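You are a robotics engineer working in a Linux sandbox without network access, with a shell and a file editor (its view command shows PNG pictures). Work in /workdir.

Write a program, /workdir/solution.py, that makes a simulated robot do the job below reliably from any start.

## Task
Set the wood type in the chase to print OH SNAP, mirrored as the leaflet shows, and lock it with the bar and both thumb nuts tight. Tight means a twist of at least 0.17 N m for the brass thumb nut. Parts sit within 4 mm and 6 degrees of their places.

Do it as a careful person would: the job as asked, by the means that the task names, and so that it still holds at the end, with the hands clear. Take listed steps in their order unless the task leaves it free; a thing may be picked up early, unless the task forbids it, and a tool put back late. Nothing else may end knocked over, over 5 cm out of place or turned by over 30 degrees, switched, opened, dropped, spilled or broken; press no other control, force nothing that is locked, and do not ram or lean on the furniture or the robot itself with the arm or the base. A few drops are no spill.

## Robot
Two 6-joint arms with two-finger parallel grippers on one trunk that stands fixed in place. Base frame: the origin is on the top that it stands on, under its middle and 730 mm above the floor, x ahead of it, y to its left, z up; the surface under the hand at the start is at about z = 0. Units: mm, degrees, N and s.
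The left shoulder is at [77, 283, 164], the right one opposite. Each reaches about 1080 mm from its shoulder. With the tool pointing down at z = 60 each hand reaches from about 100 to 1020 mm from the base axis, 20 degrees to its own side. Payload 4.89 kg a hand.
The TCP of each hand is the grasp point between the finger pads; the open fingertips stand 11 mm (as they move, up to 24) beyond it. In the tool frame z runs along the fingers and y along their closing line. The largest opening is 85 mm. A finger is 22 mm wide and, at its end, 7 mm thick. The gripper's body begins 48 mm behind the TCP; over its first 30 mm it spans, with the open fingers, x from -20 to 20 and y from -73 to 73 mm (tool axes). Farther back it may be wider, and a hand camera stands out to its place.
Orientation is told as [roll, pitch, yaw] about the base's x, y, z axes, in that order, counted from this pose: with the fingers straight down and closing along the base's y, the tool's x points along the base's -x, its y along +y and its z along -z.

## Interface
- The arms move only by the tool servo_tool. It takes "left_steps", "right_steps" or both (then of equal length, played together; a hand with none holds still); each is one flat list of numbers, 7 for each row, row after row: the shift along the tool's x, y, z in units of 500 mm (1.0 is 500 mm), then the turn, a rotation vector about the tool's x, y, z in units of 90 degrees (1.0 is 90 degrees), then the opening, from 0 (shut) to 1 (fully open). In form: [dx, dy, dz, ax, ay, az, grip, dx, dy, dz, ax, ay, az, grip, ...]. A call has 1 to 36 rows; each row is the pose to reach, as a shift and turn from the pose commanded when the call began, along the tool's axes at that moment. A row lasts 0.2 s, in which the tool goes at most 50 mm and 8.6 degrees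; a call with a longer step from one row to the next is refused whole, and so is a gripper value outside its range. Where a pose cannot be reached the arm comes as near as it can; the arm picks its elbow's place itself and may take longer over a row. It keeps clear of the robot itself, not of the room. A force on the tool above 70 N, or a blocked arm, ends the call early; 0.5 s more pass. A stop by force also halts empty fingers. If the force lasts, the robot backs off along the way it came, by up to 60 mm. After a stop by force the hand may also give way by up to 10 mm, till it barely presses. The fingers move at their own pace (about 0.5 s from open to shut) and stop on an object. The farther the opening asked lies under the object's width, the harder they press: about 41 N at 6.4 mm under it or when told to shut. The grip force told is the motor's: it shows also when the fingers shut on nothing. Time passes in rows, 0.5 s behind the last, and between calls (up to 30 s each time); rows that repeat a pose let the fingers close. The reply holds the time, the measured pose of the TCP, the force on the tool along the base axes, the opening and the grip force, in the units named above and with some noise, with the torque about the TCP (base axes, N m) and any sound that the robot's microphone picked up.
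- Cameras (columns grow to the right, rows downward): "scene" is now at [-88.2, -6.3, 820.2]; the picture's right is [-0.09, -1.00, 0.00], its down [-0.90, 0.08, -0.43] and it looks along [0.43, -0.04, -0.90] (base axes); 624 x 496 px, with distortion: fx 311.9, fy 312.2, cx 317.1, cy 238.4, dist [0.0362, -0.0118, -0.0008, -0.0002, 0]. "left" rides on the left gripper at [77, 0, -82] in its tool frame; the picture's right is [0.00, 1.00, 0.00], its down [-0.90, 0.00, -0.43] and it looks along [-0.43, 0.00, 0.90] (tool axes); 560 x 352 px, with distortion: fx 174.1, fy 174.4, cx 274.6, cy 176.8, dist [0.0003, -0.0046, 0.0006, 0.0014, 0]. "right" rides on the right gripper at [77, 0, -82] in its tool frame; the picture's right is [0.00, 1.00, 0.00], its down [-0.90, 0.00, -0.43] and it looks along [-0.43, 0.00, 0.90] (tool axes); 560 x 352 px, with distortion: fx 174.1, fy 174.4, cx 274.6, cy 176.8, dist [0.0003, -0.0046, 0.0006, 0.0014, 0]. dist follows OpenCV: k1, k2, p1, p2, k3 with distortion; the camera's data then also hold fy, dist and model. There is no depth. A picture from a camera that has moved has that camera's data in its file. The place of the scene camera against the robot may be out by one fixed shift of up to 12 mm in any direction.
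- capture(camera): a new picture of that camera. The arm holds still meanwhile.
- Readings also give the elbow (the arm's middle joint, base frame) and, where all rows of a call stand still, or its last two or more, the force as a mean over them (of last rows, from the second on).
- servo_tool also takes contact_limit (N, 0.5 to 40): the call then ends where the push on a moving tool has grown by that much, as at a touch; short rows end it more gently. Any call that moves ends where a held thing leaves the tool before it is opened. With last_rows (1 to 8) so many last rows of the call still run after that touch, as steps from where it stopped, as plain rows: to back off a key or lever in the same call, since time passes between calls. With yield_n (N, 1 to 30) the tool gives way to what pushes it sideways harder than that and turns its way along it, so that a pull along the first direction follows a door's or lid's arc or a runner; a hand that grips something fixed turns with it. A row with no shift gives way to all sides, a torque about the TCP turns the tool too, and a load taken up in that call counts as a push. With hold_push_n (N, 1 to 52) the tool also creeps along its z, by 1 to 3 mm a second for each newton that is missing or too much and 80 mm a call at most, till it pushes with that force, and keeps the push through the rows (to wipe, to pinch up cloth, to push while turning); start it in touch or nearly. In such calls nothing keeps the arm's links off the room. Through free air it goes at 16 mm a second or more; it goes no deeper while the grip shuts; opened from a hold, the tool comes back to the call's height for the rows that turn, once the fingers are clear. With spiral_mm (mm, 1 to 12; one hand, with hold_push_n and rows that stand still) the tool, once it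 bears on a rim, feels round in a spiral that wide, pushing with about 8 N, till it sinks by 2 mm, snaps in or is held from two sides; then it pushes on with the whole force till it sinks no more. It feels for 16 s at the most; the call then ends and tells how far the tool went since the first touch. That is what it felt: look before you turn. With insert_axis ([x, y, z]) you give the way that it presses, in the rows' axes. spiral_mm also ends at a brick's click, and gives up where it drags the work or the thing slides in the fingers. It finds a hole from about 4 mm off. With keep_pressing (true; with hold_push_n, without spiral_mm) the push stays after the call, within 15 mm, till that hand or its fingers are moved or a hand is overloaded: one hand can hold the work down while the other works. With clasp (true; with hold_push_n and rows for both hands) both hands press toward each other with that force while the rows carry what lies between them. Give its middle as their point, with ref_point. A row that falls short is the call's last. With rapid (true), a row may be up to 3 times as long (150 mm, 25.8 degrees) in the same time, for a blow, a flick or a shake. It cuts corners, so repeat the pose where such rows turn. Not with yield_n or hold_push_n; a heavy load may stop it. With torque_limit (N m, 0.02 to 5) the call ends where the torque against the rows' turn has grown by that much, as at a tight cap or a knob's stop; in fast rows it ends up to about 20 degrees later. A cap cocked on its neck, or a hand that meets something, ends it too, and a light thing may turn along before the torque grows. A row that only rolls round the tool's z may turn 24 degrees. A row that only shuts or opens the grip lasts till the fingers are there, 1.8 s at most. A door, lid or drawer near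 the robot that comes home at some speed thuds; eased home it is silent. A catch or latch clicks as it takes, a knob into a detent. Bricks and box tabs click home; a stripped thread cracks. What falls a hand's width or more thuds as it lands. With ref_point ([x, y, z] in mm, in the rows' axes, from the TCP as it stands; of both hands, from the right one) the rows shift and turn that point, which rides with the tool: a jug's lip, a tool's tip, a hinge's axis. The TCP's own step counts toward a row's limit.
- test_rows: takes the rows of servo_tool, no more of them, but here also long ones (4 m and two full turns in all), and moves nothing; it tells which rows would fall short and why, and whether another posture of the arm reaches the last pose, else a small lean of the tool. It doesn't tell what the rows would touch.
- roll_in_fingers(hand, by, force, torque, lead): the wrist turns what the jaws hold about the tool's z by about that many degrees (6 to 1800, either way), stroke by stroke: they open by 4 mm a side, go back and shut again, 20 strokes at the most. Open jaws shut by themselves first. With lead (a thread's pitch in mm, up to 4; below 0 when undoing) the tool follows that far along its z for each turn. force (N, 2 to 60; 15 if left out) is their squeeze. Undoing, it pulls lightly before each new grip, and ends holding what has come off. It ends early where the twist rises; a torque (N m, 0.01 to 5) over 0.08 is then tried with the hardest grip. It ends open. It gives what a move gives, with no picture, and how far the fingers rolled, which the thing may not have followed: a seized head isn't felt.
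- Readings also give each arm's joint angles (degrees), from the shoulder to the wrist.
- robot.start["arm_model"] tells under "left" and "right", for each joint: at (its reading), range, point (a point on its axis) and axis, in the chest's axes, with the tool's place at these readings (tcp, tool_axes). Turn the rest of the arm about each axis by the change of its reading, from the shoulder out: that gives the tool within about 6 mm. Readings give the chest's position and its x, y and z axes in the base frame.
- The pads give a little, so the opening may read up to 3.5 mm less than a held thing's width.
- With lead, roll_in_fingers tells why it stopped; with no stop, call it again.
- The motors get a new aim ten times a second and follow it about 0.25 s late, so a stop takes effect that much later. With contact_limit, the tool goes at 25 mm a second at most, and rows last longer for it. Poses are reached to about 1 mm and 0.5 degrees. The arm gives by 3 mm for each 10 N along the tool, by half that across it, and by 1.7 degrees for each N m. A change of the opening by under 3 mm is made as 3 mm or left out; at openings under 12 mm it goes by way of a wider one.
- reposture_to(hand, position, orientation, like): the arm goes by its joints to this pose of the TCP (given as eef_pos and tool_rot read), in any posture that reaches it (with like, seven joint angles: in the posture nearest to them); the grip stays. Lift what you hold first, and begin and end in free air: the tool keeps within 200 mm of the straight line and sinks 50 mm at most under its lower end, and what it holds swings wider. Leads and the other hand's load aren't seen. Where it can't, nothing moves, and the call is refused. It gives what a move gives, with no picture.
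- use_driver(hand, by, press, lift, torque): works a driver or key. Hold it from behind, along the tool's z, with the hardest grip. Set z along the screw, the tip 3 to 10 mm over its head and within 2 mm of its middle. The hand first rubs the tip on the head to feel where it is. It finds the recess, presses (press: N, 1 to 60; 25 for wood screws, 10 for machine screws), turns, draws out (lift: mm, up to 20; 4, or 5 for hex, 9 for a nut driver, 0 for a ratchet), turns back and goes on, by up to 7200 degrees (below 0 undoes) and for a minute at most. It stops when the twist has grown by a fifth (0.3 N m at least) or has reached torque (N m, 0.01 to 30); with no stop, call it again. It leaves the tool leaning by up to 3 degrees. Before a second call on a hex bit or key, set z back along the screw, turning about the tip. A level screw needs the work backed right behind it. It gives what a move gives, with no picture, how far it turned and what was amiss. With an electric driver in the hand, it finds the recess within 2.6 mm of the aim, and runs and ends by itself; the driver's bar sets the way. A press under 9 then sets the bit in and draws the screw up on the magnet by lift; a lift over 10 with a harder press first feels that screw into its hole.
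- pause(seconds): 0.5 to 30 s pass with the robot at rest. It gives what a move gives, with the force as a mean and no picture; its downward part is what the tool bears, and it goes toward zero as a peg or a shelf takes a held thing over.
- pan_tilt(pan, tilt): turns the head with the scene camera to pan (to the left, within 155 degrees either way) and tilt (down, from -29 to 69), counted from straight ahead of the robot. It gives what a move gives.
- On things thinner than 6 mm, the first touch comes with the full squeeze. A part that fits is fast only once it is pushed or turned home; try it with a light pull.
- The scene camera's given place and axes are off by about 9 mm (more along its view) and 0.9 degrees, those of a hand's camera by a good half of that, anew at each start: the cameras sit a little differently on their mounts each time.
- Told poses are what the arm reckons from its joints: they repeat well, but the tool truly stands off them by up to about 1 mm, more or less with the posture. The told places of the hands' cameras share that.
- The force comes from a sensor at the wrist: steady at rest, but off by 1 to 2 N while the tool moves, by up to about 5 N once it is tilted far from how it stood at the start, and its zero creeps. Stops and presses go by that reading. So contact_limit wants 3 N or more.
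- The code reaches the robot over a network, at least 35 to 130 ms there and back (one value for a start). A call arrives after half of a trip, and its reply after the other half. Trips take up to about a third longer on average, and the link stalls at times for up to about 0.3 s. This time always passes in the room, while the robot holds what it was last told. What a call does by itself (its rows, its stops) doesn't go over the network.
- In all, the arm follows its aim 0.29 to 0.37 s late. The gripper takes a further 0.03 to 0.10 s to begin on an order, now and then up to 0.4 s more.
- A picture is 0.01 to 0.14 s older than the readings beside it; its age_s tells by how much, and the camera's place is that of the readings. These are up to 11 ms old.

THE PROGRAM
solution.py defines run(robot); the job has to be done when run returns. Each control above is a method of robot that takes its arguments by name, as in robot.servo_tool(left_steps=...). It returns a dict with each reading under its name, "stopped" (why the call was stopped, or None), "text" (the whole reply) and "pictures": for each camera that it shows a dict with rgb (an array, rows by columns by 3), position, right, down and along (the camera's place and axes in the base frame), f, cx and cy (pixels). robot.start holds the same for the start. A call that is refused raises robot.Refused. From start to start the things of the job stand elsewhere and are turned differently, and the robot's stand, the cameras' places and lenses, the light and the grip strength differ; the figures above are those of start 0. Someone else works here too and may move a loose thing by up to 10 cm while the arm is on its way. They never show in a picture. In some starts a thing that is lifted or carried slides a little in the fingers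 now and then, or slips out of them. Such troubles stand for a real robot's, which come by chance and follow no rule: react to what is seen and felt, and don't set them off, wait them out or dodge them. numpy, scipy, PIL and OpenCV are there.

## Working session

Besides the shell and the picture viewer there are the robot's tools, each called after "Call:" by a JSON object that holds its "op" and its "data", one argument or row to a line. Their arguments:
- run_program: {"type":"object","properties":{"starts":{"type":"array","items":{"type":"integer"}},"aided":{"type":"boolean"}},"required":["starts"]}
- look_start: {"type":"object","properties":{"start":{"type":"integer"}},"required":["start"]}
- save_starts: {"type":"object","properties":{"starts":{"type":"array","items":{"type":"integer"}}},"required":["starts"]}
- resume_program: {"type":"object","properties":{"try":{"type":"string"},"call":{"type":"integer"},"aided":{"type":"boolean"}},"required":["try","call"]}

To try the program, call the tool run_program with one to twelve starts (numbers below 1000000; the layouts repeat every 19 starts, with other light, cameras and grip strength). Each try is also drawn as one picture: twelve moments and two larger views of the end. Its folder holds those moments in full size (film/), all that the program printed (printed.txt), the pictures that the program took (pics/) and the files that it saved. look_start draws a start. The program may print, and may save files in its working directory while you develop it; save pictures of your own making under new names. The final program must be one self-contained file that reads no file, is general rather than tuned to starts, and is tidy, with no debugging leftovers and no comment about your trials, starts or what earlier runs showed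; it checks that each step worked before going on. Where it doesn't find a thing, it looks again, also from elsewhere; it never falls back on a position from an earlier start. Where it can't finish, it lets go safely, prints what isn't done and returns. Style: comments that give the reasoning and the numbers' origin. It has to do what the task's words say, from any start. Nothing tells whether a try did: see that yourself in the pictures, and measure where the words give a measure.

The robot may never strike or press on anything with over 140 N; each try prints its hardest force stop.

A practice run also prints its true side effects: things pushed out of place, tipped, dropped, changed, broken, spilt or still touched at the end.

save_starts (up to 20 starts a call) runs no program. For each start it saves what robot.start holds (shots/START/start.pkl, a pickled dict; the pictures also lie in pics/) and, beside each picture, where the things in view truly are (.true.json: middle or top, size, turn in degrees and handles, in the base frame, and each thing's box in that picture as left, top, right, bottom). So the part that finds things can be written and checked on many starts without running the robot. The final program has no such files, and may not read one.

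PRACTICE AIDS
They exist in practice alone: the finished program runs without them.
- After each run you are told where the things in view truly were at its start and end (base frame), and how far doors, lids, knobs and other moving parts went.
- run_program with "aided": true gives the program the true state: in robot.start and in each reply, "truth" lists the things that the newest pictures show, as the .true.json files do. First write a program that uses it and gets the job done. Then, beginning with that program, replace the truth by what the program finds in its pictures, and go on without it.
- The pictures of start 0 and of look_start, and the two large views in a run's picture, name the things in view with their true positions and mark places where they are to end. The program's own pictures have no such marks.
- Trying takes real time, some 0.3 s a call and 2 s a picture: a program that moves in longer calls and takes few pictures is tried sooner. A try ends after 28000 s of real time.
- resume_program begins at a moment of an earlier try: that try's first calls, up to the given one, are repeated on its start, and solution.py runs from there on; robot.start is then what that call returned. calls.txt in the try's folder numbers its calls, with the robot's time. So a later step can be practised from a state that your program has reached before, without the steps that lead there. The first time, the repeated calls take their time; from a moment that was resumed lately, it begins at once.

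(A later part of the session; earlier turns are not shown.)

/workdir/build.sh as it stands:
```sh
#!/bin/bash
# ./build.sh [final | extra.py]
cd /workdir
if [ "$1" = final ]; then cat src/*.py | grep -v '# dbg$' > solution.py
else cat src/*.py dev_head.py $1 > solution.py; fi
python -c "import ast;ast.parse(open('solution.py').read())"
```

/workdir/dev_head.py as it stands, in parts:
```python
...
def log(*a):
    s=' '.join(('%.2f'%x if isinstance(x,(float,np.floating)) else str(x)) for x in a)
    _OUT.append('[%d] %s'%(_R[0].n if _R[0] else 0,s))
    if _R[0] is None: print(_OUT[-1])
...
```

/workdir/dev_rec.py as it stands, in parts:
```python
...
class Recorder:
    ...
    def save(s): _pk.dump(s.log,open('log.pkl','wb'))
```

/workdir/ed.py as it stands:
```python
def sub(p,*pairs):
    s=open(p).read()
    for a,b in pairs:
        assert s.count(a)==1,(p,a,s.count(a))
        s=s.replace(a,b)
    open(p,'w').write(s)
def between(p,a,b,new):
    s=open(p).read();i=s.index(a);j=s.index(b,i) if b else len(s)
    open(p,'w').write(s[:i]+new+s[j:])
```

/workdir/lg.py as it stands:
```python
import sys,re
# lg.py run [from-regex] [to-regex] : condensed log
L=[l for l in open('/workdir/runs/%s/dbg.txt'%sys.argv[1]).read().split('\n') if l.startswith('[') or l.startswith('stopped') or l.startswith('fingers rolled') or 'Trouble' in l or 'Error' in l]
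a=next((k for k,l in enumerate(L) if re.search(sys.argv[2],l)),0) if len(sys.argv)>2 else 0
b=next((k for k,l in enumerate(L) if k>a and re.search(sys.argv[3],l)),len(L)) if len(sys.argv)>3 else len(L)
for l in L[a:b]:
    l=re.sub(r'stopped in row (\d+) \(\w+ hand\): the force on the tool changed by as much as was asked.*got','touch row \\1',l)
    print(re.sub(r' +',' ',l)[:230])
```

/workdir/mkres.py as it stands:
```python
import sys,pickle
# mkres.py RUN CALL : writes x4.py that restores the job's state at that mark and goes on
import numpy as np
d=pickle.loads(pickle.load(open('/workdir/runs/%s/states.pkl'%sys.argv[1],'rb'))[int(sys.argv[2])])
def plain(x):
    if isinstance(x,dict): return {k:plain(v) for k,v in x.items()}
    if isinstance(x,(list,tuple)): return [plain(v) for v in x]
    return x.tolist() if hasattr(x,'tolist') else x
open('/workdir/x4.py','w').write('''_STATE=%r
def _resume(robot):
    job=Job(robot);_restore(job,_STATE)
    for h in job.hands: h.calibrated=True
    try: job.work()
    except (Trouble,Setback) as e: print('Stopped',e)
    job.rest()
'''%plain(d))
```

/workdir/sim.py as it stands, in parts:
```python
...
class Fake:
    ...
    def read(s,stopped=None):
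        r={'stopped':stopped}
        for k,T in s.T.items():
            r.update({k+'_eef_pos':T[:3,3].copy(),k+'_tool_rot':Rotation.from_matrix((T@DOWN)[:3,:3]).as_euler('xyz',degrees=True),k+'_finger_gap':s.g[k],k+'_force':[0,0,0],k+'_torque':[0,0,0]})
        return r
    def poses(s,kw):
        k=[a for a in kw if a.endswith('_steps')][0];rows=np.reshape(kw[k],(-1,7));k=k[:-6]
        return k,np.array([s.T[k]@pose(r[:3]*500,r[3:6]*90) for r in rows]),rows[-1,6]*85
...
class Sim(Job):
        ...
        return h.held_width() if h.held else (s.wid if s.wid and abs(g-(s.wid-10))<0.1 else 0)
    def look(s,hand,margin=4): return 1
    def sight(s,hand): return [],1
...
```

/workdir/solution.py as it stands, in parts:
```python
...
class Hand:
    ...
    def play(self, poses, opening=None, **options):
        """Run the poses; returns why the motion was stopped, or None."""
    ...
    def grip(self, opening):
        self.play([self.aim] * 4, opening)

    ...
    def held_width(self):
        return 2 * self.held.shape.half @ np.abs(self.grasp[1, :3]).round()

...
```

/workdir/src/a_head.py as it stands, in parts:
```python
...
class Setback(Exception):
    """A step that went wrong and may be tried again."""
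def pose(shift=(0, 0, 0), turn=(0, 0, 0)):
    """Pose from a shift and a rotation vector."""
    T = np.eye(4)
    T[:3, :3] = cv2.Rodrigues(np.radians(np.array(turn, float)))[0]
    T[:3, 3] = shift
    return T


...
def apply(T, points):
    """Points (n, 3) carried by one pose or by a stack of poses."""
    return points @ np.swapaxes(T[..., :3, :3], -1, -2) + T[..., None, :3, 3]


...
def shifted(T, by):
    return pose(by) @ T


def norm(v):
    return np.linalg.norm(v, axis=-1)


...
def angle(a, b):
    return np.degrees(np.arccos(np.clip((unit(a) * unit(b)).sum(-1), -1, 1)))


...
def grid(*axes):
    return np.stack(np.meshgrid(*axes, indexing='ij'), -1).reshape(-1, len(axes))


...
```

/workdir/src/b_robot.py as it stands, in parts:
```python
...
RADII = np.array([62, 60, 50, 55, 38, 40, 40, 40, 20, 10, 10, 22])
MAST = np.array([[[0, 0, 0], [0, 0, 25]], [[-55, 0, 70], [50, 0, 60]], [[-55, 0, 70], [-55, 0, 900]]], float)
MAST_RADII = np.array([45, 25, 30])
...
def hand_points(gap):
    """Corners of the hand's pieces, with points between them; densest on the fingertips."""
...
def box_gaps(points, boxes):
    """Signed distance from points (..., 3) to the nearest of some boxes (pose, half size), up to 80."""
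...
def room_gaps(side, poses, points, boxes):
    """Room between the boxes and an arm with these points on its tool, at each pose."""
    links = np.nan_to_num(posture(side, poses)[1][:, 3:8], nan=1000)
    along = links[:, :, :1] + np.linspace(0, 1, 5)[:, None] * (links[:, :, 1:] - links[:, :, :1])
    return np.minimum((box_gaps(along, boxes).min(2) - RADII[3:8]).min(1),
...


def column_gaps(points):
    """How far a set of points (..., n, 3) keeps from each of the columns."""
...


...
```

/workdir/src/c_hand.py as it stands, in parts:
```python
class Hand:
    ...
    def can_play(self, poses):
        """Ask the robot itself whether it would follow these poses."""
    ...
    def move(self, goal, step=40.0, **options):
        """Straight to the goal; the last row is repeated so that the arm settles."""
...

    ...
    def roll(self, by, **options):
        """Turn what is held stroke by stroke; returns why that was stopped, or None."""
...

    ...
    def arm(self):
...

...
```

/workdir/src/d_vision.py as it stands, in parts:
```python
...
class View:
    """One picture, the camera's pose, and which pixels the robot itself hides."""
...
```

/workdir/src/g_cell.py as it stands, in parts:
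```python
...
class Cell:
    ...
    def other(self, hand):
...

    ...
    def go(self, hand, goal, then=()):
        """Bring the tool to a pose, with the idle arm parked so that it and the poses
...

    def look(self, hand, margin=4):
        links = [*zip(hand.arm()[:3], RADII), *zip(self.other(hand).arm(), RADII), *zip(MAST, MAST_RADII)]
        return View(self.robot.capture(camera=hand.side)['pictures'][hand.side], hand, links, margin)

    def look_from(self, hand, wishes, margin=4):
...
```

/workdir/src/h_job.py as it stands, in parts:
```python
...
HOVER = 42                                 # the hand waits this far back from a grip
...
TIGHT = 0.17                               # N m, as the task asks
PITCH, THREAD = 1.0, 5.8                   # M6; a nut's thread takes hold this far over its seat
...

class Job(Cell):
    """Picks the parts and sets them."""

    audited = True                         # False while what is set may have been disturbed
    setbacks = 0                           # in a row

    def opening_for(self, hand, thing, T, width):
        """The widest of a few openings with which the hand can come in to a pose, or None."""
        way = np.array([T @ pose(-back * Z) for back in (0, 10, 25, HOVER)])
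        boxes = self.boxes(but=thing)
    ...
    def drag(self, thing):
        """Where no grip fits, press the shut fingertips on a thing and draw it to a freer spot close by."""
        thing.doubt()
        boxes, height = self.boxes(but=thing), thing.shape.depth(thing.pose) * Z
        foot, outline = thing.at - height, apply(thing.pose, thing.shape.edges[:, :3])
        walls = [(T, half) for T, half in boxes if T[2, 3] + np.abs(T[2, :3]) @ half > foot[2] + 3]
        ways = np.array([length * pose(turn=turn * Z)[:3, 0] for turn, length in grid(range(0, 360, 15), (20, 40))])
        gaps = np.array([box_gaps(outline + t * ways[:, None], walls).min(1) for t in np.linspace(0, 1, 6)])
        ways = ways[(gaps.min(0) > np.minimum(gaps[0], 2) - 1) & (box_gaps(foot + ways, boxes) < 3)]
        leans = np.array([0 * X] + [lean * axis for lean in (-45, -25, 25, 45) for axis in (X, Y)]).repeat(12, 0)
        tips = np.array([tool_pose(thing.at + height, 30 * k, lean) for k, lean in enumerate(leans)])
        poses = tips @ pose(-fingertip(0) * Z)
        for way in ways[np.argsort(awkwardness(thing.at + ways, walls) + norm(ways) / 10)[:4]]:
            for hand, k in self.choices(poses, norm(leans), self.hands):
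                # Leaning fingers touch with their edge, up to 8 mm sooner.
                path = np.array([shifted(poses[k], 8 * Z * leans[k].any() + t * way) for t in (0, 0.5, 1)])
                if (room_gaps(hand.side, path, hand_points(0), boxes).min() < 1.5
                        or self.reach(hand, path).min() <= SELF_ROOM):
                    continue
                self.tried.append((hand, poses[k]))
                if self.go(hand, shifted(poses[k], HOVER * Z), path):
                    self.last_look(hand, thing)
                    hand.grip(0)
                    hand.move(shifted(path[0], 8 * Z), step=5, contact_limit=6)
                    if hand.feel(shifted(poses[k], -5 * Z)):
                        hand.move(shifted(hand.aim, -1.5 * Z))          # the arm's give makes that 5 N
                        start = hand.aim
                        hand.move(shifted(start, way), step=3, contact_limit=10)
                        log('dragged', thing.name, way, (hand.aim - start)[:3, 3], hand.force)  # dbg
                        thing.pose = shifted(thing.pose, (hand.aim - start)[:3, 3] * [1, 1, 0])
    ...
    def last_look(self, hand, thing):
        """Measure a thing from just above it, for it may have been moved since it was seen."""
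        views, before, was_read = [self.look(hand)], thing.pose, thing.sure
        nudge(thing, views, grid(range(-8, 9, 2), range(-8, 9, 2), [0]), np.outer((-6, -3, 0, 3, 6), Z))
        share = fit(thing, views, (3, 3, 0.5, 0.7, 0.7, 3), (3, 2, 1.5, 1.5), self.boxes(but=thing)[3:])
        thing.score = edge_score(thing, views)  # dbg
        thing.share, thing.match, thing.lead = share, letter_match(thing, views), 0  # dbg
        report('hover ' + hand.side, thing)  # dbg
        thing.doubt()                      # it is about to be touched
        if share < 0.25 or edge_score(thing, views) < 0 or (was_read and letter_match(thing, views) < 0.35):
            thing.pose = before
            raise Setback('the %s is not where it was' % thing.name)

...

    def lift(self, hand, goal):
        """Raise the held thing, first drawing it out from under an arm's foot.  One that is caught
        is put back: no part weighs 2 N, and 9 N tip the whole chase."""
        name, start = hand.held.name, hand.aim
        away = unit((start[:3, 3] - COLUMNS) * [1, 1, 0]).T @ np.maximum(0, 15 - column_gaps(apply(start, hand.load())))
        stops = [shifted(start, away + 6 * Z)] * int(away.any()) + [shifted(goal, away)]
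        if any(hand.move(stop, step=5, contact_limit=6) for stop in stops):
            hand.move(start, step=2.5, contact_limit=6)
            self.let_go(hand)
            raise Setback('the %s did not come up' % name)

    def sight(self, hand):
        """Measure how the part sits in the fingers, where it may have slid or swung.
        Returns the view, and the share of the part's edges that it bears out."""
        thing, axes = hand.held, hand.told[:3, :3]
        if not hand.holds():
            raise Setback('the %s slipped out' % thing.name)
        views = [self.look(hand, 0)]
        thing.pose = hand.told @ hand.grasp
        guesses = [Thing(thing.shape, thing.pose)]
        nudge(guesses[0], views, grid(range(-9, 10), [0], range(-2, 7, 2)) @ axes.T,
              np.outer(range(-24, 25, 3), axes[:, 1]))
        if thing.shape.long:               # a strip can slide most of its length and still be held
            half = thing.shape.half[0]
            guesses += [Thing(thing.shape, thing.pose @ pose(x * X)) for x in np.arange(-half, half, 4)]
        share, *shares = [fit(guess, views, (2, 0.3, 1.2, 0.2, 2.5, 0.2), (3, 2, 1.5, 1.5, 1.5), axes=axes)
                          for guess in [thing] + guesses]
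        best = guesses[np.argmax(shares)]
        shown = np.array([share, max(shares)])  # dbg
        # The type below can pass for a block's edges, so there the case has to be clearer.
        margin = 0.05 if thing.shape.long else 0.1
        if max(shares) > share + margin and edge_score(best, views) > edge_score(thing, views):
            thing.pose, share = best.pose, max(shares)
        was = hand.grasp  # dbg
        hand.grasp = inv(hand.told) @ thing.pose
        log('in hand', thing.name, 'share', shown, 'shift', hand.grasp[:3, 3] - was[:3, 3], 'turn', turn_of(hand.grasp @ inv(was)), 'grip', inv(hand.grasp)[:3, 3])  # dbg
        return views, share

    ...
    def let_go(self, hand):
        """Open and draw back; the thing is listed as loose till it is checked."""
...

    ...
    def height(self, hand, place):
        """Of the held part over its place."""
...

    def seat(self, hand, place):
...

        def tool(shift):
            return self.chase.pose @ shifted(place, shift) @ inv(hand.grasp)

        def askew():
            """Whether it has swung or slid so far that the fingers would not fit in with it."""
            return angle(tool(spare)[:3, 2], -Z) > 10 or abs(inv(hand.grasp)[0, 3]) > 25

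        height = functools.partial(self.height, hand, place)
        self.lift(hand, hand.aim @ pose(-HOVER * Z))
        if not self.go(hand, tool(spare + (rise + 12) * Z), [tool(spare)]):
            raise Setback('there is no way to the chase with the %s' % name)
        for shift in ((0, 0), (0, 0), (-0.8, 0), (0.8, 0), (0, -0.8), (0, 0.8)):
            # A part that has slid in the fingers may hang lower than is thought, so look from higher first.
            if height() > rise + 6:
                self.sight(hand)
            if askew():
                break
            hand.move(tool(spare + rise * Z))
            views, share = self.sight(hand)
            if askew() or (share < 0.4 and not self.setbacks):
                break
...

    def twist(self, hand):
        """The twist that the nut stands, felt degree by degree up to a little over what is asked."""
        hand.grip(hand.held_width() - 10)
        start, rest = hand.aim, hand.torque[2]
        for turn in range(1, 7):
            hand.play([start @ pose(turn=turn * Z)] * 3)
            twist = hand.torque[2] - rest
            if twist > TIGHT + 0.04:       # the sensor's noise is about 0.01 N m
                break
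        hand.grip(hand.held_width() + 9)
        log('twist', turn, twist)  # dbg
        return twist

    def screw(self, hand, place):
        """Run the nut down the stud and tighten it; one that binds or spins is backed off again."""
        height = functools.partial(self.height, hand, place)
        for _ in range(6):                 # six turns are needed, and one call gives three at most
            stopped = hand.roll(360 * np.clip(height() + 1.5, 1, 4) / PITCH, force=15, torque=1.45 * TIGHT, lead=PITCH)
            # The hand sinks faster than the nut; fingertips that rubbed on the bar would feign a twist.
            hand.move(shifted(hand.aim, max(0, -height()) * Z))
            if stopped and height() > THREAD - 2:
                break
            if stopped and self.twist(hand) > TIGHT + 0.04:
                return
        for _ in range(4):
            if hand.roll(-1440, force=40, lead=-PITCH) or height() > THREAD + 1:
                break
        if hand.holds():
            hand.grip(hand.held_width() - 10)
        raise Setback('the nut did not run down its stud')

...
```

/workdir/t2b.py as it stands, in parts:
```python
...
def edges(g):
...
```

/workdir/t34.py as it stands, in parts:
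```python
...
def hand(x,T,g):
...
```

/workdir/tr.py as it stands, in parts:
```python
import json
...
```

```bash
cd /workdir && python - <<'E'
from ed import *
p='src/h_job.py'
between(p,"    def lift(self, hand, goal):","    def sight(self, hand):",'''    def ways_out(self, hand):
        """Level shifts to make before the held thing is raised: none, unless it lies under an arm's foot."""
        load, boxes = apply(hand.aim, hand.load()), self.boxes()
        if column_gaps(load).min() > 10:
            return [0 * Z]
        shifts = free_shifts(load + 3 * Z, boxes, range(5, 70, 5))
        costs = norm(shifts) + 10 * np.maximum(0, 10 - column_gaps(load + shifts[:, None]).min(1))
        ways = []
        for shift in shifts[np.argsort(costs)]:
            path = np.array([shifted(hand.aim, 3 * Z + t * shift) for t in (0, 0.5, 1)])
            gaps = room_gaps(hand.side, path, hand_points(round(hand.gap)), boxes)
            if len(ways) < 3 and gaps.min() > min(gaps[0], 2) - 1 and all(angle(shift, way) > 25 for way in ways):
                ways.append(shift)
        return ways + [0 * Z]

    def lift(self, hand, goal):
        """Raise the held thing.  One that is caught is put back: no part weighs 2 N, and 9 N tip the whole chase."""
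        name, start = hand.held.name, hand.aim
        for way in self.ways_out(hand):
            stops = [shifted(start, 3 * Z), shifted(start, 3 * Z + way)] * int(way.any()) + [shifted(goal, way)]
            if way.any(): log('way out', way)  # dbg
            if not any(hand.move(stop, step=5, contact_limit=6) for stop in stops):
                return
            hand.move(start, step=2.5, contact_limit=6)
        self.let_go(hand)
        raise Setback('the %s did not come up' % name)

''')
sub(p,
('''class Job(Cell):
''','''def free_shifts(outline, boxes, lengths):
    """Level shifts, all round, on whose way an outline meets no box and gets no deeper under an arm's foot."""
    shifts = np.array([length * pose(turn=turn * Z)[:3, 0] for turn, length in grid(range(0, 360, 15), lengths)])
    swept = outline + np.linspace(0, 1, 6)[:, None, None, None] * shifts[:, None]
    gaps = np.array([box_gaps(swept, boxes).min(-1), column_gaps(swept).min(-1)])
    return shifts[(gaps.min(1) > np.minimum(gaps[:, 0], 2) - 1).all(0)]


class Job(Cell):
'''),
("""        ways = np.array([length * pose(turn=turn * Z)[:3, 0] for turn, length in grid(range(0, 360, 15), (20, 40))])
        gaps = np.array([box_gaps(outline + t * ways[:, None], walls).min(1) for t in np.linspace(0, 1, 6)])
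        ways = ways[(gaps.min(0) > np.minimum(gaps[0], 2) - 1) & (box_gaps(foot + ways, boxes) < 3)]
""","""        ways = free_shifts(outline, walls, (20, 40))
        ways = ways[box_gaps(foot + ways, boxes) < 3]      # not over an edge
"""),
("""                if self.go(hand, shifted(poses[k], HOVER * Z), path):
""","""                if self.go(hand, shifted(poses[k], HOVER * Z), path) and hand.can_play(path):
"""),
("views, before, was_read = [self.look(hand)]","views, before, was_read = [self.look(hand, close=True)]"),
("views = [self.look(hand, 0)]","views = [self.look(hand, 0, close=True)]"))
sub('src/g_cell.py',('''    def look(self, hand, margin=4):
        links = [*zip(hand.arm()[:3], RADII), *zip(self.other(hand).arm(), RADII), *zip(MAST, MAST_RADII)]
        return View(self.robot.capture(camera=hand.side)['pictures'][hand.side], hand, links, margin)
''','''    def look(self, hand, margin=4, close=False):
        """A view from a hand.  What is close at its fingers cannot be hidden by any other link."""
        links = [*zip(hand.arm()[:3], RADII), *zip(self.other(hand).arm(), RADII), *zip(MAST, MAST_RADII)]
        return View(self.robot.capture(camera=hand.side)['pictures'][hand.side], hand, [] if close else links, margin)
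'''))
E
sed -i 's/def look(s,hand,margin=4)/def look(s,hand,margin=4,close=False)/' sim.py; grep -n "def can_play" -A9 src/c_hand.py | head -5; timeout 550 python t36.py 6 22 | cut -c1-150 & timeout 550 python t35.py 0 4 | cut -c1-250; wait
```

```text
42:    def can_play(self, poses):
43-        """Ask the robot itself whether it would follow these poses."""
44-        sample = np.unique(np.linspace(0, len(poses) - 1, 36).astype(int))
45-        try:
46-            text = self.robot.test_rows(**self.rows(poses[sample]))['text']
6 ok N [104. -22.  12.] [ 0.  0. -1.] cpu 3 PPP set()
7 ok A [-69.  -7.  29.] [0. 1. 0.] cpu 1 PP set()
8 ok P [-13.  23.  34.] [0. 0. 1.] cpu 1 PP set()
9 ok ! [-38. -15.  34.] [ 0.  0. -1.] cpu 4 PPP set()
10 ok bar [27. 48. 30.] [-0.1 -0.3  0.9] cpu 2 PP set()
11 ok nut [-71. -42.  17.] [0. 0. 1.] cpu 1 PP set()
12 ok nut [51. 42. 28.] [0. 0. 1.] cpu 1 PP set()
13 ok nut [103.  17.  12.] [0. 1. 0.] cpu 7 PP set()
14 ok nut [18. 43. 28.] [0. 0. 1.] cpu 2 PP set()
15 ok space [ 44. -66.   6.] [0. 0. 1.] cpu 2 PP set()
16 ok ginge [40. 45. 24.] [ 0.  0. -1.] cpu 3 PPP set()
17 ok O [-44. -27.  12.] [ 0.  0. -1.] cpu 4 PPPP set()
18 ok H [-35. -23.  17.] [0. 1. 0.] cpu 1 PP set()
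19 ok snowf [93. 43. 12.] [ 0.  0. -1.] cpu 3 PPP set()
20 ok S [-107.  -20.   12.] [0. 0. 1.] cpu 1 PP set()
21 ok N [ 13. -23.  13.] [1. 0. 0.] cpu 3 PPP set()
0 ok calls 442 t 735 cpu 14 {'ging': 'PPP', 'H': 'PPP', 'N': 'PPP'} set()
1 ok calls 348 t 557 cpu 6 {} set()
2 ok calls 613 t 993 cpu 43 {'ging': 'PPP', 'nut': '<drag><drag><drag><drag><drag>Px<drag>PPP'} set()
3 ok calls 368 t 596 cpu 8 {'nut': 'PPP'} set()
```

```bash
cd /workdir && python - <<'E'
from ed import *
sub('src/h_job.py',("load, boxes = apply(hand.aim, hand.load()), self.boxes()","load, boxes = apply(hand.aim @ hand.grasp, hand.held.shape.edges[:, :3]), self.boxes()"))
E
python mkres.py 018_start1909 530 && ./build.sh x4.py && grep -c . solution.py
```

```text
1751
```

Call:
{"op": "resume_program", "data": {
  "try": "018_start1909",
  "call": 530
}}

```text
start 1909: the program ran to its end; ended at 1499 s after 203 calls; force stops 0; side effects: none; picture: runs/019_start1909/film.png
truly, at the start (base frame, mm): gingerbread man block middle [172.0, -221.0, 16.0], turned -174.0 degrees; letter o block middle [327.0, 187.0, 23.0], turned -12.0 degrees; letter h block middle [471.0, -488.0, 23.0], turned 113.0 degrees; snowflake block middle [172.0, 8.0, 17.0], turned 175.0 degrees; letter s block middle [435.0, -328.0, 23.0], turned 5.0 degrees; letter n block middle [225.0, 213.0, 23.0], turned -74.0 degrees; letter a block middle [313.0, 244.0, 23.0], turned -134.0 degrees; exclamation mark block middle [488.0, -4.0, 23.0], turned 20.0 degrees; line spacer middle [461.0, 161.0, 17.0], turned -70.0 degrees; locking bar middle [231.0, -170.0, 17.0], turned 90.0 degrees; brass thumb nut middle [396.0, -279.0, 16.0], turned 113.0 degrees; brass thumb nut middle [377.0, -501.0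, 16.0], turned 42.0 degrees; wood type greeting leaflet middle [610.0, -130.0, 133.0], turned -90.0 degrees; printing chase middle [370.0, -130.0, 27.0], turned -90.0 degrees; letter e block middle [345.0, -380.0, 23.0], turned -83.0 degrees; letter t block middle [260.0, 115.0, 23.0], turned -96.0 degrees
truly, at the end (base frame, mm): gingerbread man block middle [399.0, -174.0, 33.0], turned -90.0 degrees; letter o block middle [399.0, -146.0, 33.0], turned -90.0 degrees; letter h block middle [399.0, -119.0, 33.0], turned -90.0 degrees; snowflake block middle [399.0, -91.0, 33.0], turned -90.0 degrees; letter s block middle [347.0, -178.0, 33.0], turned -90.0 degrees; letter n block middle [347.0, -153.0, 33.0], turned -90.0 degrees; letter a block middle [347.0, -126.0, 33.0], turned -90.0 degrees; letter p block middle [347.0, -100.0, 33.0], turned -90.0 degrees; exclamation mark block middle [347.0, -80.0, 33.0], turned -90.0 degrees; line spacer middle [373.0, -131.0, 27.0], turned -90.0 degrees; locking bar middle [318.0, -130.0, 27.0], turned 90.0 degrees; brass thumb nut middle [318.0, -45.0, 38.0], turned 14.0 degrees; brass thumb nut middle [318.0, -217.0, 38.0], turned 163.0 degrees; box leaflet middle [519.0, 780.0, 133.0], turned -90.0 degrees; letter e block middle [345.0, -380.0, 23.0], turned -83.0 degrees
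truly, parts that move: window handle turns from 0 (shut) to 90 (open) degrees: 0 at the start, 0 to 0 on the way, 0 at the end
```

```bash
cd /workdir && python lg.py 019_start1909 | grep -v "CHECK\|chase" | head -14 | cut -c1-200; python lg.py 019_start1909 'step bar' | grep "chase\|roll\|down\|twist\|step" | cut -c1-170; ls runs/012_start7 runs/012_start7/film; python -c "
from PIL import Image
im=Image.open('runs/012_start7/film.png');print(im.size);w,h=im.size;im.crop((0,h*3//5,w,h)).save('v/a.png')"
```

```text
[0] == step P cpu 1
[15] inspect 2 P [ 151. -364. 11.] tilt 0 sure 1 score 79 lead 30 share 0.84 match 0.93 
[15] aside P right [0. 0. 0.] lean 30.01 grip [1. 0. 0.] [ 0. -0.5 -0.87] [ 0. 10.33 17.89] opening 42.00
[28] hover right P [ 150. -365. 11.] tilt 0 sure 1 score 83 lead 0 share 0.80 match 0.81 
[31] gripped 24.10 24.00 [-0.3 1. -1.2]
[31] way out [17.5 30.31 0. ]
[35] way out [ 0. 50. 0.]
[39] in hand P share [0.67 0.6 ] shift [-0.93 0.12 -0.69] turn [ 0. -0.32 -0.01] grip [-0.12 10.8 17.06]
[44] put aside [0. 0. 0.] [ 445.6 -404. 40.3] [-0.9 0.8 6.8]
[47] == step P cpu 2
[53] inspect 2 P [ 454. -409. 23.] tilt 0 sure 0 score 110 lead 23 share 0.78 match 0.66 
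[57] inspect 3 P [ 454. -409. 23.] tilt 0 sure 1 score 117 lead 23 share 0.78 match 0.81 
[62] hover right P [ 454. -409. 23.] tilt 0 sure 1 score 109 lead 0 share 0.82 match 0.79 
[65] gripped 33.90 34.00 [-0.1 1. 0.8]
[101] == step bar cpu 4
[114] chase 0.77 [-0.53 -0.37 0.17] -0.09
[114] == step bar cpu 5
[128] chase 0.82 [-0.2 -0.1 0.01] 0.12
[130] down bar (0, 0) met False height 17.23 low 17.25 [ 0.1 0.6 -1. ] spare [0. 0. 0.] home [0. 0. 0.]
[134] chase 0.79 [0.24 0.03 0.01] 0.07
[134] == step nut cpu 5
[148] chase 0.80 [-0.41 -1.25 0.08] 0.51
[150] down nut (0, 0) met True height 6.17 low 4.30 [ 0.4 1.1 -1.5] spare [0. 0. 0.] home [0. 0. 0.]
[151] roll 1440.00 1130.00 None [ 320.1 -215.3 62.7] 35.70
[153] roll 1440.00 900.00 None [ 319. -215.4 59.9] 34.50
[155] roll 599.10 137.00 the twist at the wrist rose to the torque asked for [ 318.5 -215.5 59. ] 34.50
[161] twist 3 0.23
[164] == step nut cpu 6
[178] chase 0.84 [ 0.67 -0.24 0.06] -1.46
[180] down nut (0, 0) met True height 6.13 low 4.30 [0.3 1.1 0.6] spare [0. 0. 0.] home [0. 0. 0.]
[181] roll 1440.00 920.00 None [319.9 -43.5 62.8] 34.50
[183] roll 1440.00 900.00 None [318.1 -45. 60.4] 34.50
[185] roll 660.32 315.00 the twist at the wrist rose to the torque asked for [317.7 -45. 59. ] 34.50
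[190] twist 2 0.33
[193] == step nut cpu 6
[200] chase 0.88 [ 0.84 -2.2 -0.06] 0.88
runs/012_start7:
calls.txt
dbg.txt
film
film.png
log.pkl
pics
printed.txt
solution.py
states.pkl

runs/012_start7/film:
00_0s.png
01_34s.png
02_69s.png
03_120s.png
04_207s.png
05_292s.png
06_410s.png
07_572s.png
08_750s.png
09_964s.png
10_1183s.png
11_1344s.png
(1280, 1000)
```

View /workdir/v/a.png

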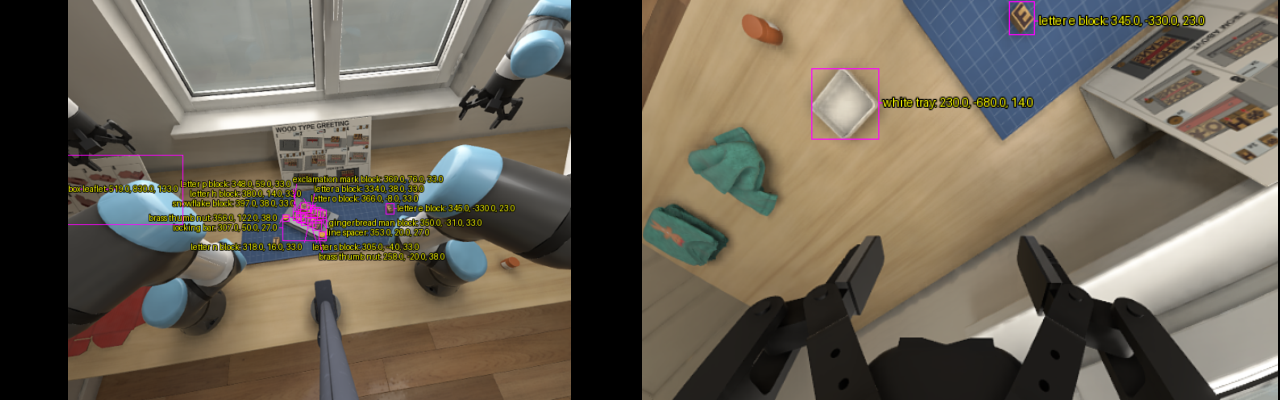

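```bash
cd /workdir && python - <<'E'
from ed import *
sub('src/h_job.py',("""        height = functools.partial(self.height, hand, place)
        for _ in range(6):                 # six turns are needed, and one call gives three at most
            stopped = hand.roll(360 * np.clip(height() + 1.5, 1, 4) / PITCH, force=15, torque=1.45 * TIGHT, lead=PITCH)
            # The hand sinks faster than the nut; fingertips that rubbed on the bar would feign a twist.
            hand.move(shifted(hand.aim, max(0, -height()) * Z))
""","""        start, height = hand.aim, functools.partial(self.height, hand, place)
        for _ in range(6):                 # six turns are needed, and one call gives three at most
            stopped = hand.roll(360 * np.clip(height() + 1.5, 1, 4) / PITCH, force=15, torque=1.45 * TIGHT, lead=PITCH)
            # The strokes make the hand wander, and the loose chase with it; from the old spot the next draw it back.
            # The hand also sinks faster than the nut, and fingertips that rubbed on the bar would feign a twist.
            back = 0 * Z if stopped else (start - hand.aim)[:3, 3] * [1, 1, 0]
            hand.move(shifted(hand.aim, back + max(0, -height()) * Z))
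"""))
E
grep "step nut" runs/018_start1901/dbg.txt; grep -h "^\[[0-9]*\] roll" runs/018_start19{00,01,11,12}/dbg.txt | sed 's/the twist at.*for/T/' | cut -c1-80
```

```text
[723] == step nut cpu 113
[781] == step nut cpu 113
[808] == step nut cpu 115
[883] == step nut cpu 122
[911] == step nut cpu 122
[532] roll 1440.00 1010.00 None [ 320.7 -115.4   65.2] 34.30
[534] roll 1440.00 1080.00 None [ 319.8 -115.2   62.6] 34.30
[536] roll 1440.00 202.00 T [ 319.7 -115.1   62.2] 34.30
[564] roll 1440.00 910.00 None [319.6  55.9  63.1] 35.20
[566] roll 1440.00 900.00 None [318.7  56.1  60.8] 34.30
[568] roll 1114.83 362.00 T [318.2  55.9  59.1] 34.30
[740] roll 1440.00 1190.00 None [320.5 -16.2  60.8] 36.70
[742] roll 1140.89 890.00 None [319.7 -16.8  58.6] 35.60
[744] roll 492.32 181.00 T [319.6 -16.2  58.3] 33.90
[754] roll 512.12 45.00 T [318.4 -15.4  58.6] 35.60
[764] roll 475.55 151.00 T [317.9 -15.2  58.2] 35.30
[774] roll 600.91 410.00 T [315.5 -14.6  57.8] 35.60
[900] roll 1440.00 1090.00 None [320.6 158.1  62.2] 35.60
[902] roll 1440.00 1039.00 T [319.7 157.3  58.2] 34.70
[437] roll 1440.00 1200.00 None [ 271.4 -115.6   61.7] 36.00
[439] roll 1440.00 900.00 None [ 270.5 -115.5   58.6] 34.30
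[441] roll 579.70 51.00 T [ 270.5 -115.5   59.1] 34.30
[469] roll 1440.00 910.00 None [270.4  56.3  62.1] 35.30
[471] roll 1440.00 900.00 None [269.2  55.1  60. ] 34.30
[473] roll 865.20 361.00 T [268.6  55.2  59. ] 34.30
[524] roll 1440.00 1110.00 None [ 320.9 -114.4   62.1] 34.40
[526] roll 1115.31 900.00 None [ 320.3 -114.8   59.4] 34.40
[528] roll 503.99 142.00 T [ 319.9 -114.8   59.9] 34.40
[563] roll 1440.00 1090.00 None [320.7  56.1  62.4] 34.40
[565] roll 1167.92 1038.00 T [318.9  55.4  59.5] 34.40
```

```bash
cd /workdir && python lg.py 018_start1901 '^\[723\]' '^\[781\]' | cut -c1-200; python - <<'E'
from dv import *
L=pickle.load(open('runs/018_start1901/log.pkl','rb'))
for k in range(738,780):
    n,kw,r=L[k];s='right' if 'right_steps' in kw or kw.get('hand')=='right' else 'left'
    if s+'_eef_pos' in r: print(k,n[:5],r[s+'_eef_pos'],r[s+'_tool_rot'],r[s+'_force'],r[s+'_torque'],r[s+'_finger_gap'])
E
grep -h "^\[[0-9]*\] twist" runs/01[4789]*/dbg.txt | awk '{print $3,$4}' | sort | uniq -c | tr '\n' ';'
```

```text
[723] chase 0.59 [-0.18 -0.11 0.02] -0.56
[723] CHECK bar 0.80 66.27 [0.49 1.19 0.97] [-0.03 0.59 0.44] 1.00
[723] == step nut cpu 113
[728] hover left nut [476. -2. 16.] tilt 0 sure 1 score 57 lead 0 share 0.64 match 1.00 
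[731] gripped 24.10 24.00 [ 0.4 -0.6 0.4]
[735] in hand nut share [0.77 0.74] shift [-0.25 0.03 -0.35] turn [-0. -0.49 0. ] grip [ 0.11 0.03 21.67]
[737] in hand nut share [0.81 0.81] shift [ 0.12 0.01 -0.23] turn [-0. -0.3 -0. ] grip [-0.13 0.03 21.44]
[737] chase 0.65 [-1.59 -0.96 0.06] 1.53
[739] down nut (0, 0) met True height 6.77 low 4.30 [ 0.3 -0.6 0.4] spare [0. 0. 0.] home [0. 0. 0.]
[740] roll 1440.00 1190.00 None [320.5 -16.2 60.8] 36.70
[742] roll 1140.89 890.00 None [319.7 -16.8 58.6] 35.60
[744] roll 492.32 181.00 the twist at the wrist rose to the torque asked for [319.6 -16.2 58.3] 33.90
[753] twist 6 0.10
[754] roll 512.12 45.00 the twist at the wrist rose to the torque asked for [318.4 -15.4 58.6] 35.60
[763] twist 6 0.14
[764] roll 475.55 151.00 the twist at the wrist rose to the torque asked for [317.9 -15.2 58.2] 35.30
[773] twist 6 0.11
[774] roll 600.91 410.00 the twist at the wrist rose to the torque asked for [315.5 -14.6 57.8] 35.60
[778] twist 1 0.29
738 servo [321.4, -16.6, 73.0] [-0.1, 0.6, 90.3] [0.3, -0.8, -0.3] [0.09, 0.09, -0.01] 24.1
739 servo [321.2, -16.4, 65.9] [-0.1, 0.6, 90.3] [0.3, -0.6, 0.4] [0.13, 0.09, 0.01] 24.1
740 roll_ [320.5, -16.2, 60.8] [0.6, 0.0, 160.2] [0.4, -0.7, 0.0] [0.09, 0.09, -0.01] 36.7
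741 servo [320.5, -16.2, 60.8] [0.6, 0.0, 160.2] [0.1, -0.7, 0.1] [0.09, 0.05, 0.0] 36.7
742 roll_ [319.7, -16.8, 58.6] [0.2, -0.5, 169.7] [0.2, -0.4, -0.2] [0.04, 0.07, -0.01] 35.6
743 servo [319.7, -16.8, 58.6] [0.2, -0.5, 169.7] [0.1, -0.4, -0.2] [0.03, 0.05, -0.02] 35.6
744 roll_ [319.6, -16.2, 58.3] [-0.3, 0.5, -39.3] [0.0, -0.8, -0.5] [0.1, 0.05, -0.03] 33.9
745 servo [319.7, -16.2, 59.0] [-0.3, 0.5, -39.3] [-0.1, -0.6, -0.2] [0.07, 0.02, -0.03] 33.9
746 servo [319.6, -16.1, 59.1] [-0.3, 0.5, -39.2] [-0.6, -0.4, -0.1] [0.14, 0.0, 0.08] 22.7
747 servo [319.6, -16.2, 59.1] [-0.3, 0.5, -39.9] [0.2, -0.8, -0.2] [-0.02, 0.12, 0.19] 22.7
748 servo [319.6, -16.2, 59.1] [-0.3, 0.5, -41.2] [-0.1, -0.4, -0.1] [0.08, 0.05, 0.21] 22.7
749 servo [319.6, -16.2, 59.0] [-0.2, 0.5, -42.4] [-0.8, -0.9, -0.2] [0.16, -0.16, 0.12] 23.2
750 servo [319.6, -16.3, 59.0] [-0.2, 0.5, -43.1] [-0.5, -0.9, -0.7] [0.07, -0.01, 0.19] 23.2
751 servo [319.6, -16.3, 59.0] [-0.2, 0.5, -44.3] [-0.5, -0.8, -0.5] [0.04, 0.04, 0.16] 23.2
752 servo [319.5, -16.3, 59.0] [-0.2, 0.5, -45.0] [0.0, -0.9, -0.5] [0.06, 0.07, 0.18] 23.2
753 servo [319.5, -16.3, 59.0] [-0.2, 0.5, -45.5] [0.0, -0.8, -0.7] [0.11, 0.04, -0.03] 32.5
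754 roll_ [318.4, -15.4, 58.6] [-0.1, 0.3, -36.8] [0.6, -0.7, 0.0] [0.1, 0.13, -0.03] 35.6
755 servo [318.4, -15.4, 58.6] [-0.1, 0.3, -36.8] [0.4, -0.9, -0.1] [0.12, 0.11, -0.03] 35.6
756 servo [318.0, -15.2, 59.0] [-0.1, 0.4, -36.8] [-1.2, 0.8, 0.0] [0.19, 0.18, 0.03] 22.4
757 servo [318.1, -15.2, 59.0] [-0.1, 0.4, -37.4] [0.4, -0.5, 0.3] [0.07, 0.21, 0.23] 22.4
758 servo [318.1, -15.2, 59.0] [-0.1, 0.4, -38.3] [-0.1, -0.7, 0.3] [0.14, -0.02, 0.17] 22.4
759 servo [318.1, -15.3, 58.9] [0.0, 0.4, -39.5] [0.4, -0.7, -0.1] [0.11, 0.12, 0.24] 22.7
760 servo [318.1, -15.3, 58.9] [0.0, 0.4, -40.7] [-0.1, -0.6, -0.3] [0.16, -0.04, 0.15] 22.7
761 servo [318.1, -15.3, 58.9] [0.0, 0.4, -41.3] [0.0, -0.8, -0.5] [0.03, 0.13, 0.18] 22.7
762 servo [318.1, -15.3, 58.9] [0.0, 0.4, -42.5] [0.3, -0.6, -0.6] [0.02, 0.16, 0.17] 23.2
763 servo [318.0, -15.2, 58.9] [-0.2, 0.0, -43.1] [0.2, -0.8, -0.5] [0.1, 0.07, -0.02] 33.3
764 roll_ [317.9, -15.2, 58.2] [-0.2, 0.6, -40.7] [0.0, -0.3, -0.6] [0.04, 0.04, -0.01] 35.3
765 servo [317.7, -15.4, 59.4] [-0.2, 0.6, -40.7] [0.1, -0.9, -0.5] [0.11, 0.06, -0.02] 35.3
766 servo [317.7, -15.3, 59.5] [-0.2, 0.6, -40.6] [-0.4, -0.5, 0.0] [0.04, 0.15, 0.08] 22.7
767 servo [317.7, -15.3, 59.5] [-0.1, 0.6, -41.2] [0.1, -0.5, -0.1] [0.1, 0.03, 0.24] 22.7
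768 servo [317.7, -15.3, 59.5] [-0.1, 0.6, -42.4] [-0.2, -0.9, -0.5] [0.04, 0.04, 0.19] 22.7
769 servo [317.7, -15.4, 59.4] [-0.1, 0.6, -43.6] [-0.3, -0.7, -0.2] [0.09, 0.02, 0.15] 23.2
770 servo [317.7, -15.4, 59.4] [-0.1, 0.6, -44.3] [0.2, -0.5, -0.3] [-0.02, 0.16, 0.15] 23.2
771 servo [317.6, -15.4, 59.4] [-0.1, 0.6, -45.5] [0.1, -0.8, -0.4] [0.01, 0.12, 0.19] 23.2
772 servo [317.8, -15.4, 59.4] [-0.4, 0.8, -46.7] [0.3, -0.6, -0.3] [0.07, 0.05, 0.19] 23.2
773 servo [317.8, -15.4, 59.3] [-0.4, 0.8, -47.2] [-0.2, -0.2, -0.3] [0.01, 0.03, -0.02] 33.6
774 roll_ [315.5, -14.6, 57.8] [0.5, 0.5, 50.6] [0.3, -0.4, -0.2] [0.05, 0.08, -0.02] 35.6
775 servo [315.6, -14.7, 58.6] [0.5, 0.5, 50.6] [-0.1, -0.5, -0.2] [0.05, 0.03, -0.01] 35.6
776 servo [315.5, -14.7, 58.6] [0.5, 0.5, 50.6] [0.5, -1.1, -0.3] [0.12, 0.1, -0.05] 22.4
777 servo [315.5, -14.6, 58.6] [0.4, 0.5, 50.1] [0.0, 0.0, 0.0] [0.03, 0.02, 0.24] 22.4
778 servo [315.5, -14.6, 58.5] [0.4, 0.5, 49.5] [0.1, -0.4, 0.0] [0.05, 0.06, -0.02] 32.8
779 servo [315.5, -14.6, 58.5] [0.4, 0.5, 49.5] [0.2, -0.5, -0.1] [0.06, 0.06, -0.02] 32.8
      4 1 0.22;      1 1 0.23;      4 1 0.24;      2 1 0.25;      1 1 0.26;      3 1 0.27;      1 1 0.29;      3 1 0.31;      1 1 0.32;      1 2 0.22;      2 2 0.23;      1 2 0.24;      2 2 0.25;      1 2 0.26;      2 2 0.27;      1 2 0.28;      1 2 0.29;      2 2 0.30;      1 2 0.33;      1 3 0.22;      2 3 0.23;      2 3 0.24;      2 3 0.26;      1 3 0.28;      2 3 0.29;      1 4 0.24;      1 5 0.41;      1 6 -0.01;      2 6 0.09;      1 6 0.10;      1 6 0.11;      1 6 0.14;      1 6 0.16;      1 6 0.18;
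```

```bash
cd /workdir && python - <<'E'
from dv import *
import re,glob
out=[]
for d in sorted(glob.glob('runs/01[4789]_*')):
    L=pickle.load(open(d+'/log.pkl','rb'))
    for m in re.finditer(r'\[(\d+)\] twist (\d) (\S+)',open(d+'/dbg.txt').read()):
        k,n=int(m.group(1)),int(m.group(2));s='right' if 'right_steps' in L[k][1] else 'left'
        t=[L[j][2][s+'_torque'][2] for j in range(k-n-2,k+1)]
        zero=(t[0]+t[-1])/2
        out.append((round(max(t)-zero,2),d[5:],'open %.2f/%.2f'%(t[0],t[-1]),np.round(np.array(t[1:-1])-zero,2),m.group(3)))
for o in sorted(out,key=lambda o:o[0])[:16]: print(*o)
print([o[0] for o in sorted(out,key=lambda o:o[0])])
E
```

```text
0.11 014_start5 open 0.01/0.01 [-0.01  0.11  0.1   0.    0.06  0.01 -0.02] -0.01
0.12 014_start4 open 0.02/0.03 [-0.12  0.12] 0.24
0.15 017_start208 open 0.01/0.00 [-0.12  0.16] 0.27
0.18 017_start192 open -0.01/-0.01 [-0.05  0.09  0.18] 0.23
0.18 017_start208 open 0.03/0.02 [-0.14  0.18] 0.31
0.18 018_start1911 open 0.00/0.00 [-0.04  0.06  0.13  0.18] 0.22
0.2 018_start1901 open 0.02/0.02 [-0.04 -0.03  0.14  0.2 ] 0.24
0.2 018_start1911 open -0.01/-0.02 [-0.02  0.2 ] 0.22
0.21 017_start198 open -0.02/-0.01 [-0.04  0.2 ] 0.24
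0.21 018_start1905 open 0.01/0.00 [-0.02  0.1   0.1   0.22] 0.23
0.22 014_start3 open -0.01/-0.01 [0.   0.22] 0.22
0.22 017_start192 open -0.01/0.01 [-0.03  0.16  0.22] 0.25
0.22 018_start1912 open -0.01/-0.01 [-0.01  0.15  0.22] 0.23
0.23 017_start206 open 0.00/0.00 [-0.01  0.2   0.19  0.23] 0.24
0.24 014_start5 open 0.02/0.02 [0.02 0.24] 0.22
0.24 018_start1901 open -0.03/-0.03 [0.11 0.22 0.24 0.15 0.22 0.19 0.21] 0.10
[0.11, 0.12, 0.15, 0.18, 0.18, 0.18, 0.2, 0.2, 0.21, 0.21, 0.22, 0.22, 0.22, 0.23, 0.24, 0.24, 0.24, 0.24, 0.24, 0.26, 0.26, 0.26, 0.26, 0.26, 0.26, 0.27, 0.27, 0.27, 0.27, 0.27, 0.27, 0.27, 0.27, 0.27, 0.28, 0.28, 0.28, 0.28, 0.28, 0.28, 0.28, 0.29, 0.29, 0.29, 0.29, 0.3, 0.3, 0.3, 0.3, 0.32, 0.32, 0.33, 0.33, 0.43]
```

```bash
cd /workdir && python - <<'E'
from ed import *
between('src/h_job.py',"    def twist(self, hand):","    def screw(self, hand, place):",'''    def is_tight(self, hand):
        """Whether the nut stands the twist asked, felt degree by degree up to a little over that.
        The zero is read while the jaws are open, because shutting them on the knurl twists it too."""
        zero, most = hand.torque[2], 0
        hand.grip(hand.held_width() - 10)
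        start = hand.aim
        for turn in range(1, 8):
            hand.play([start @ pose(turn=turn * Z)] * 3)
            most = max(most, hand.torque[2] - zero)
            if most > TIGHT + 0.05:
                break
        hand.grip(hand.held_width() + 9)
        log('twist', turn, most)  # dbg
        return most > TIGHT + 0.025        # the sensor's noise is about 0.01 N m

''')
sub('src/h_job.py',("if stopped and self.twist(hand) > TIGHT + 0.04:","if stopped and self.is_tight(hand):"))
E
./build.sh && cp solution.py v/sol_020.py
```

```text
(no output)
```

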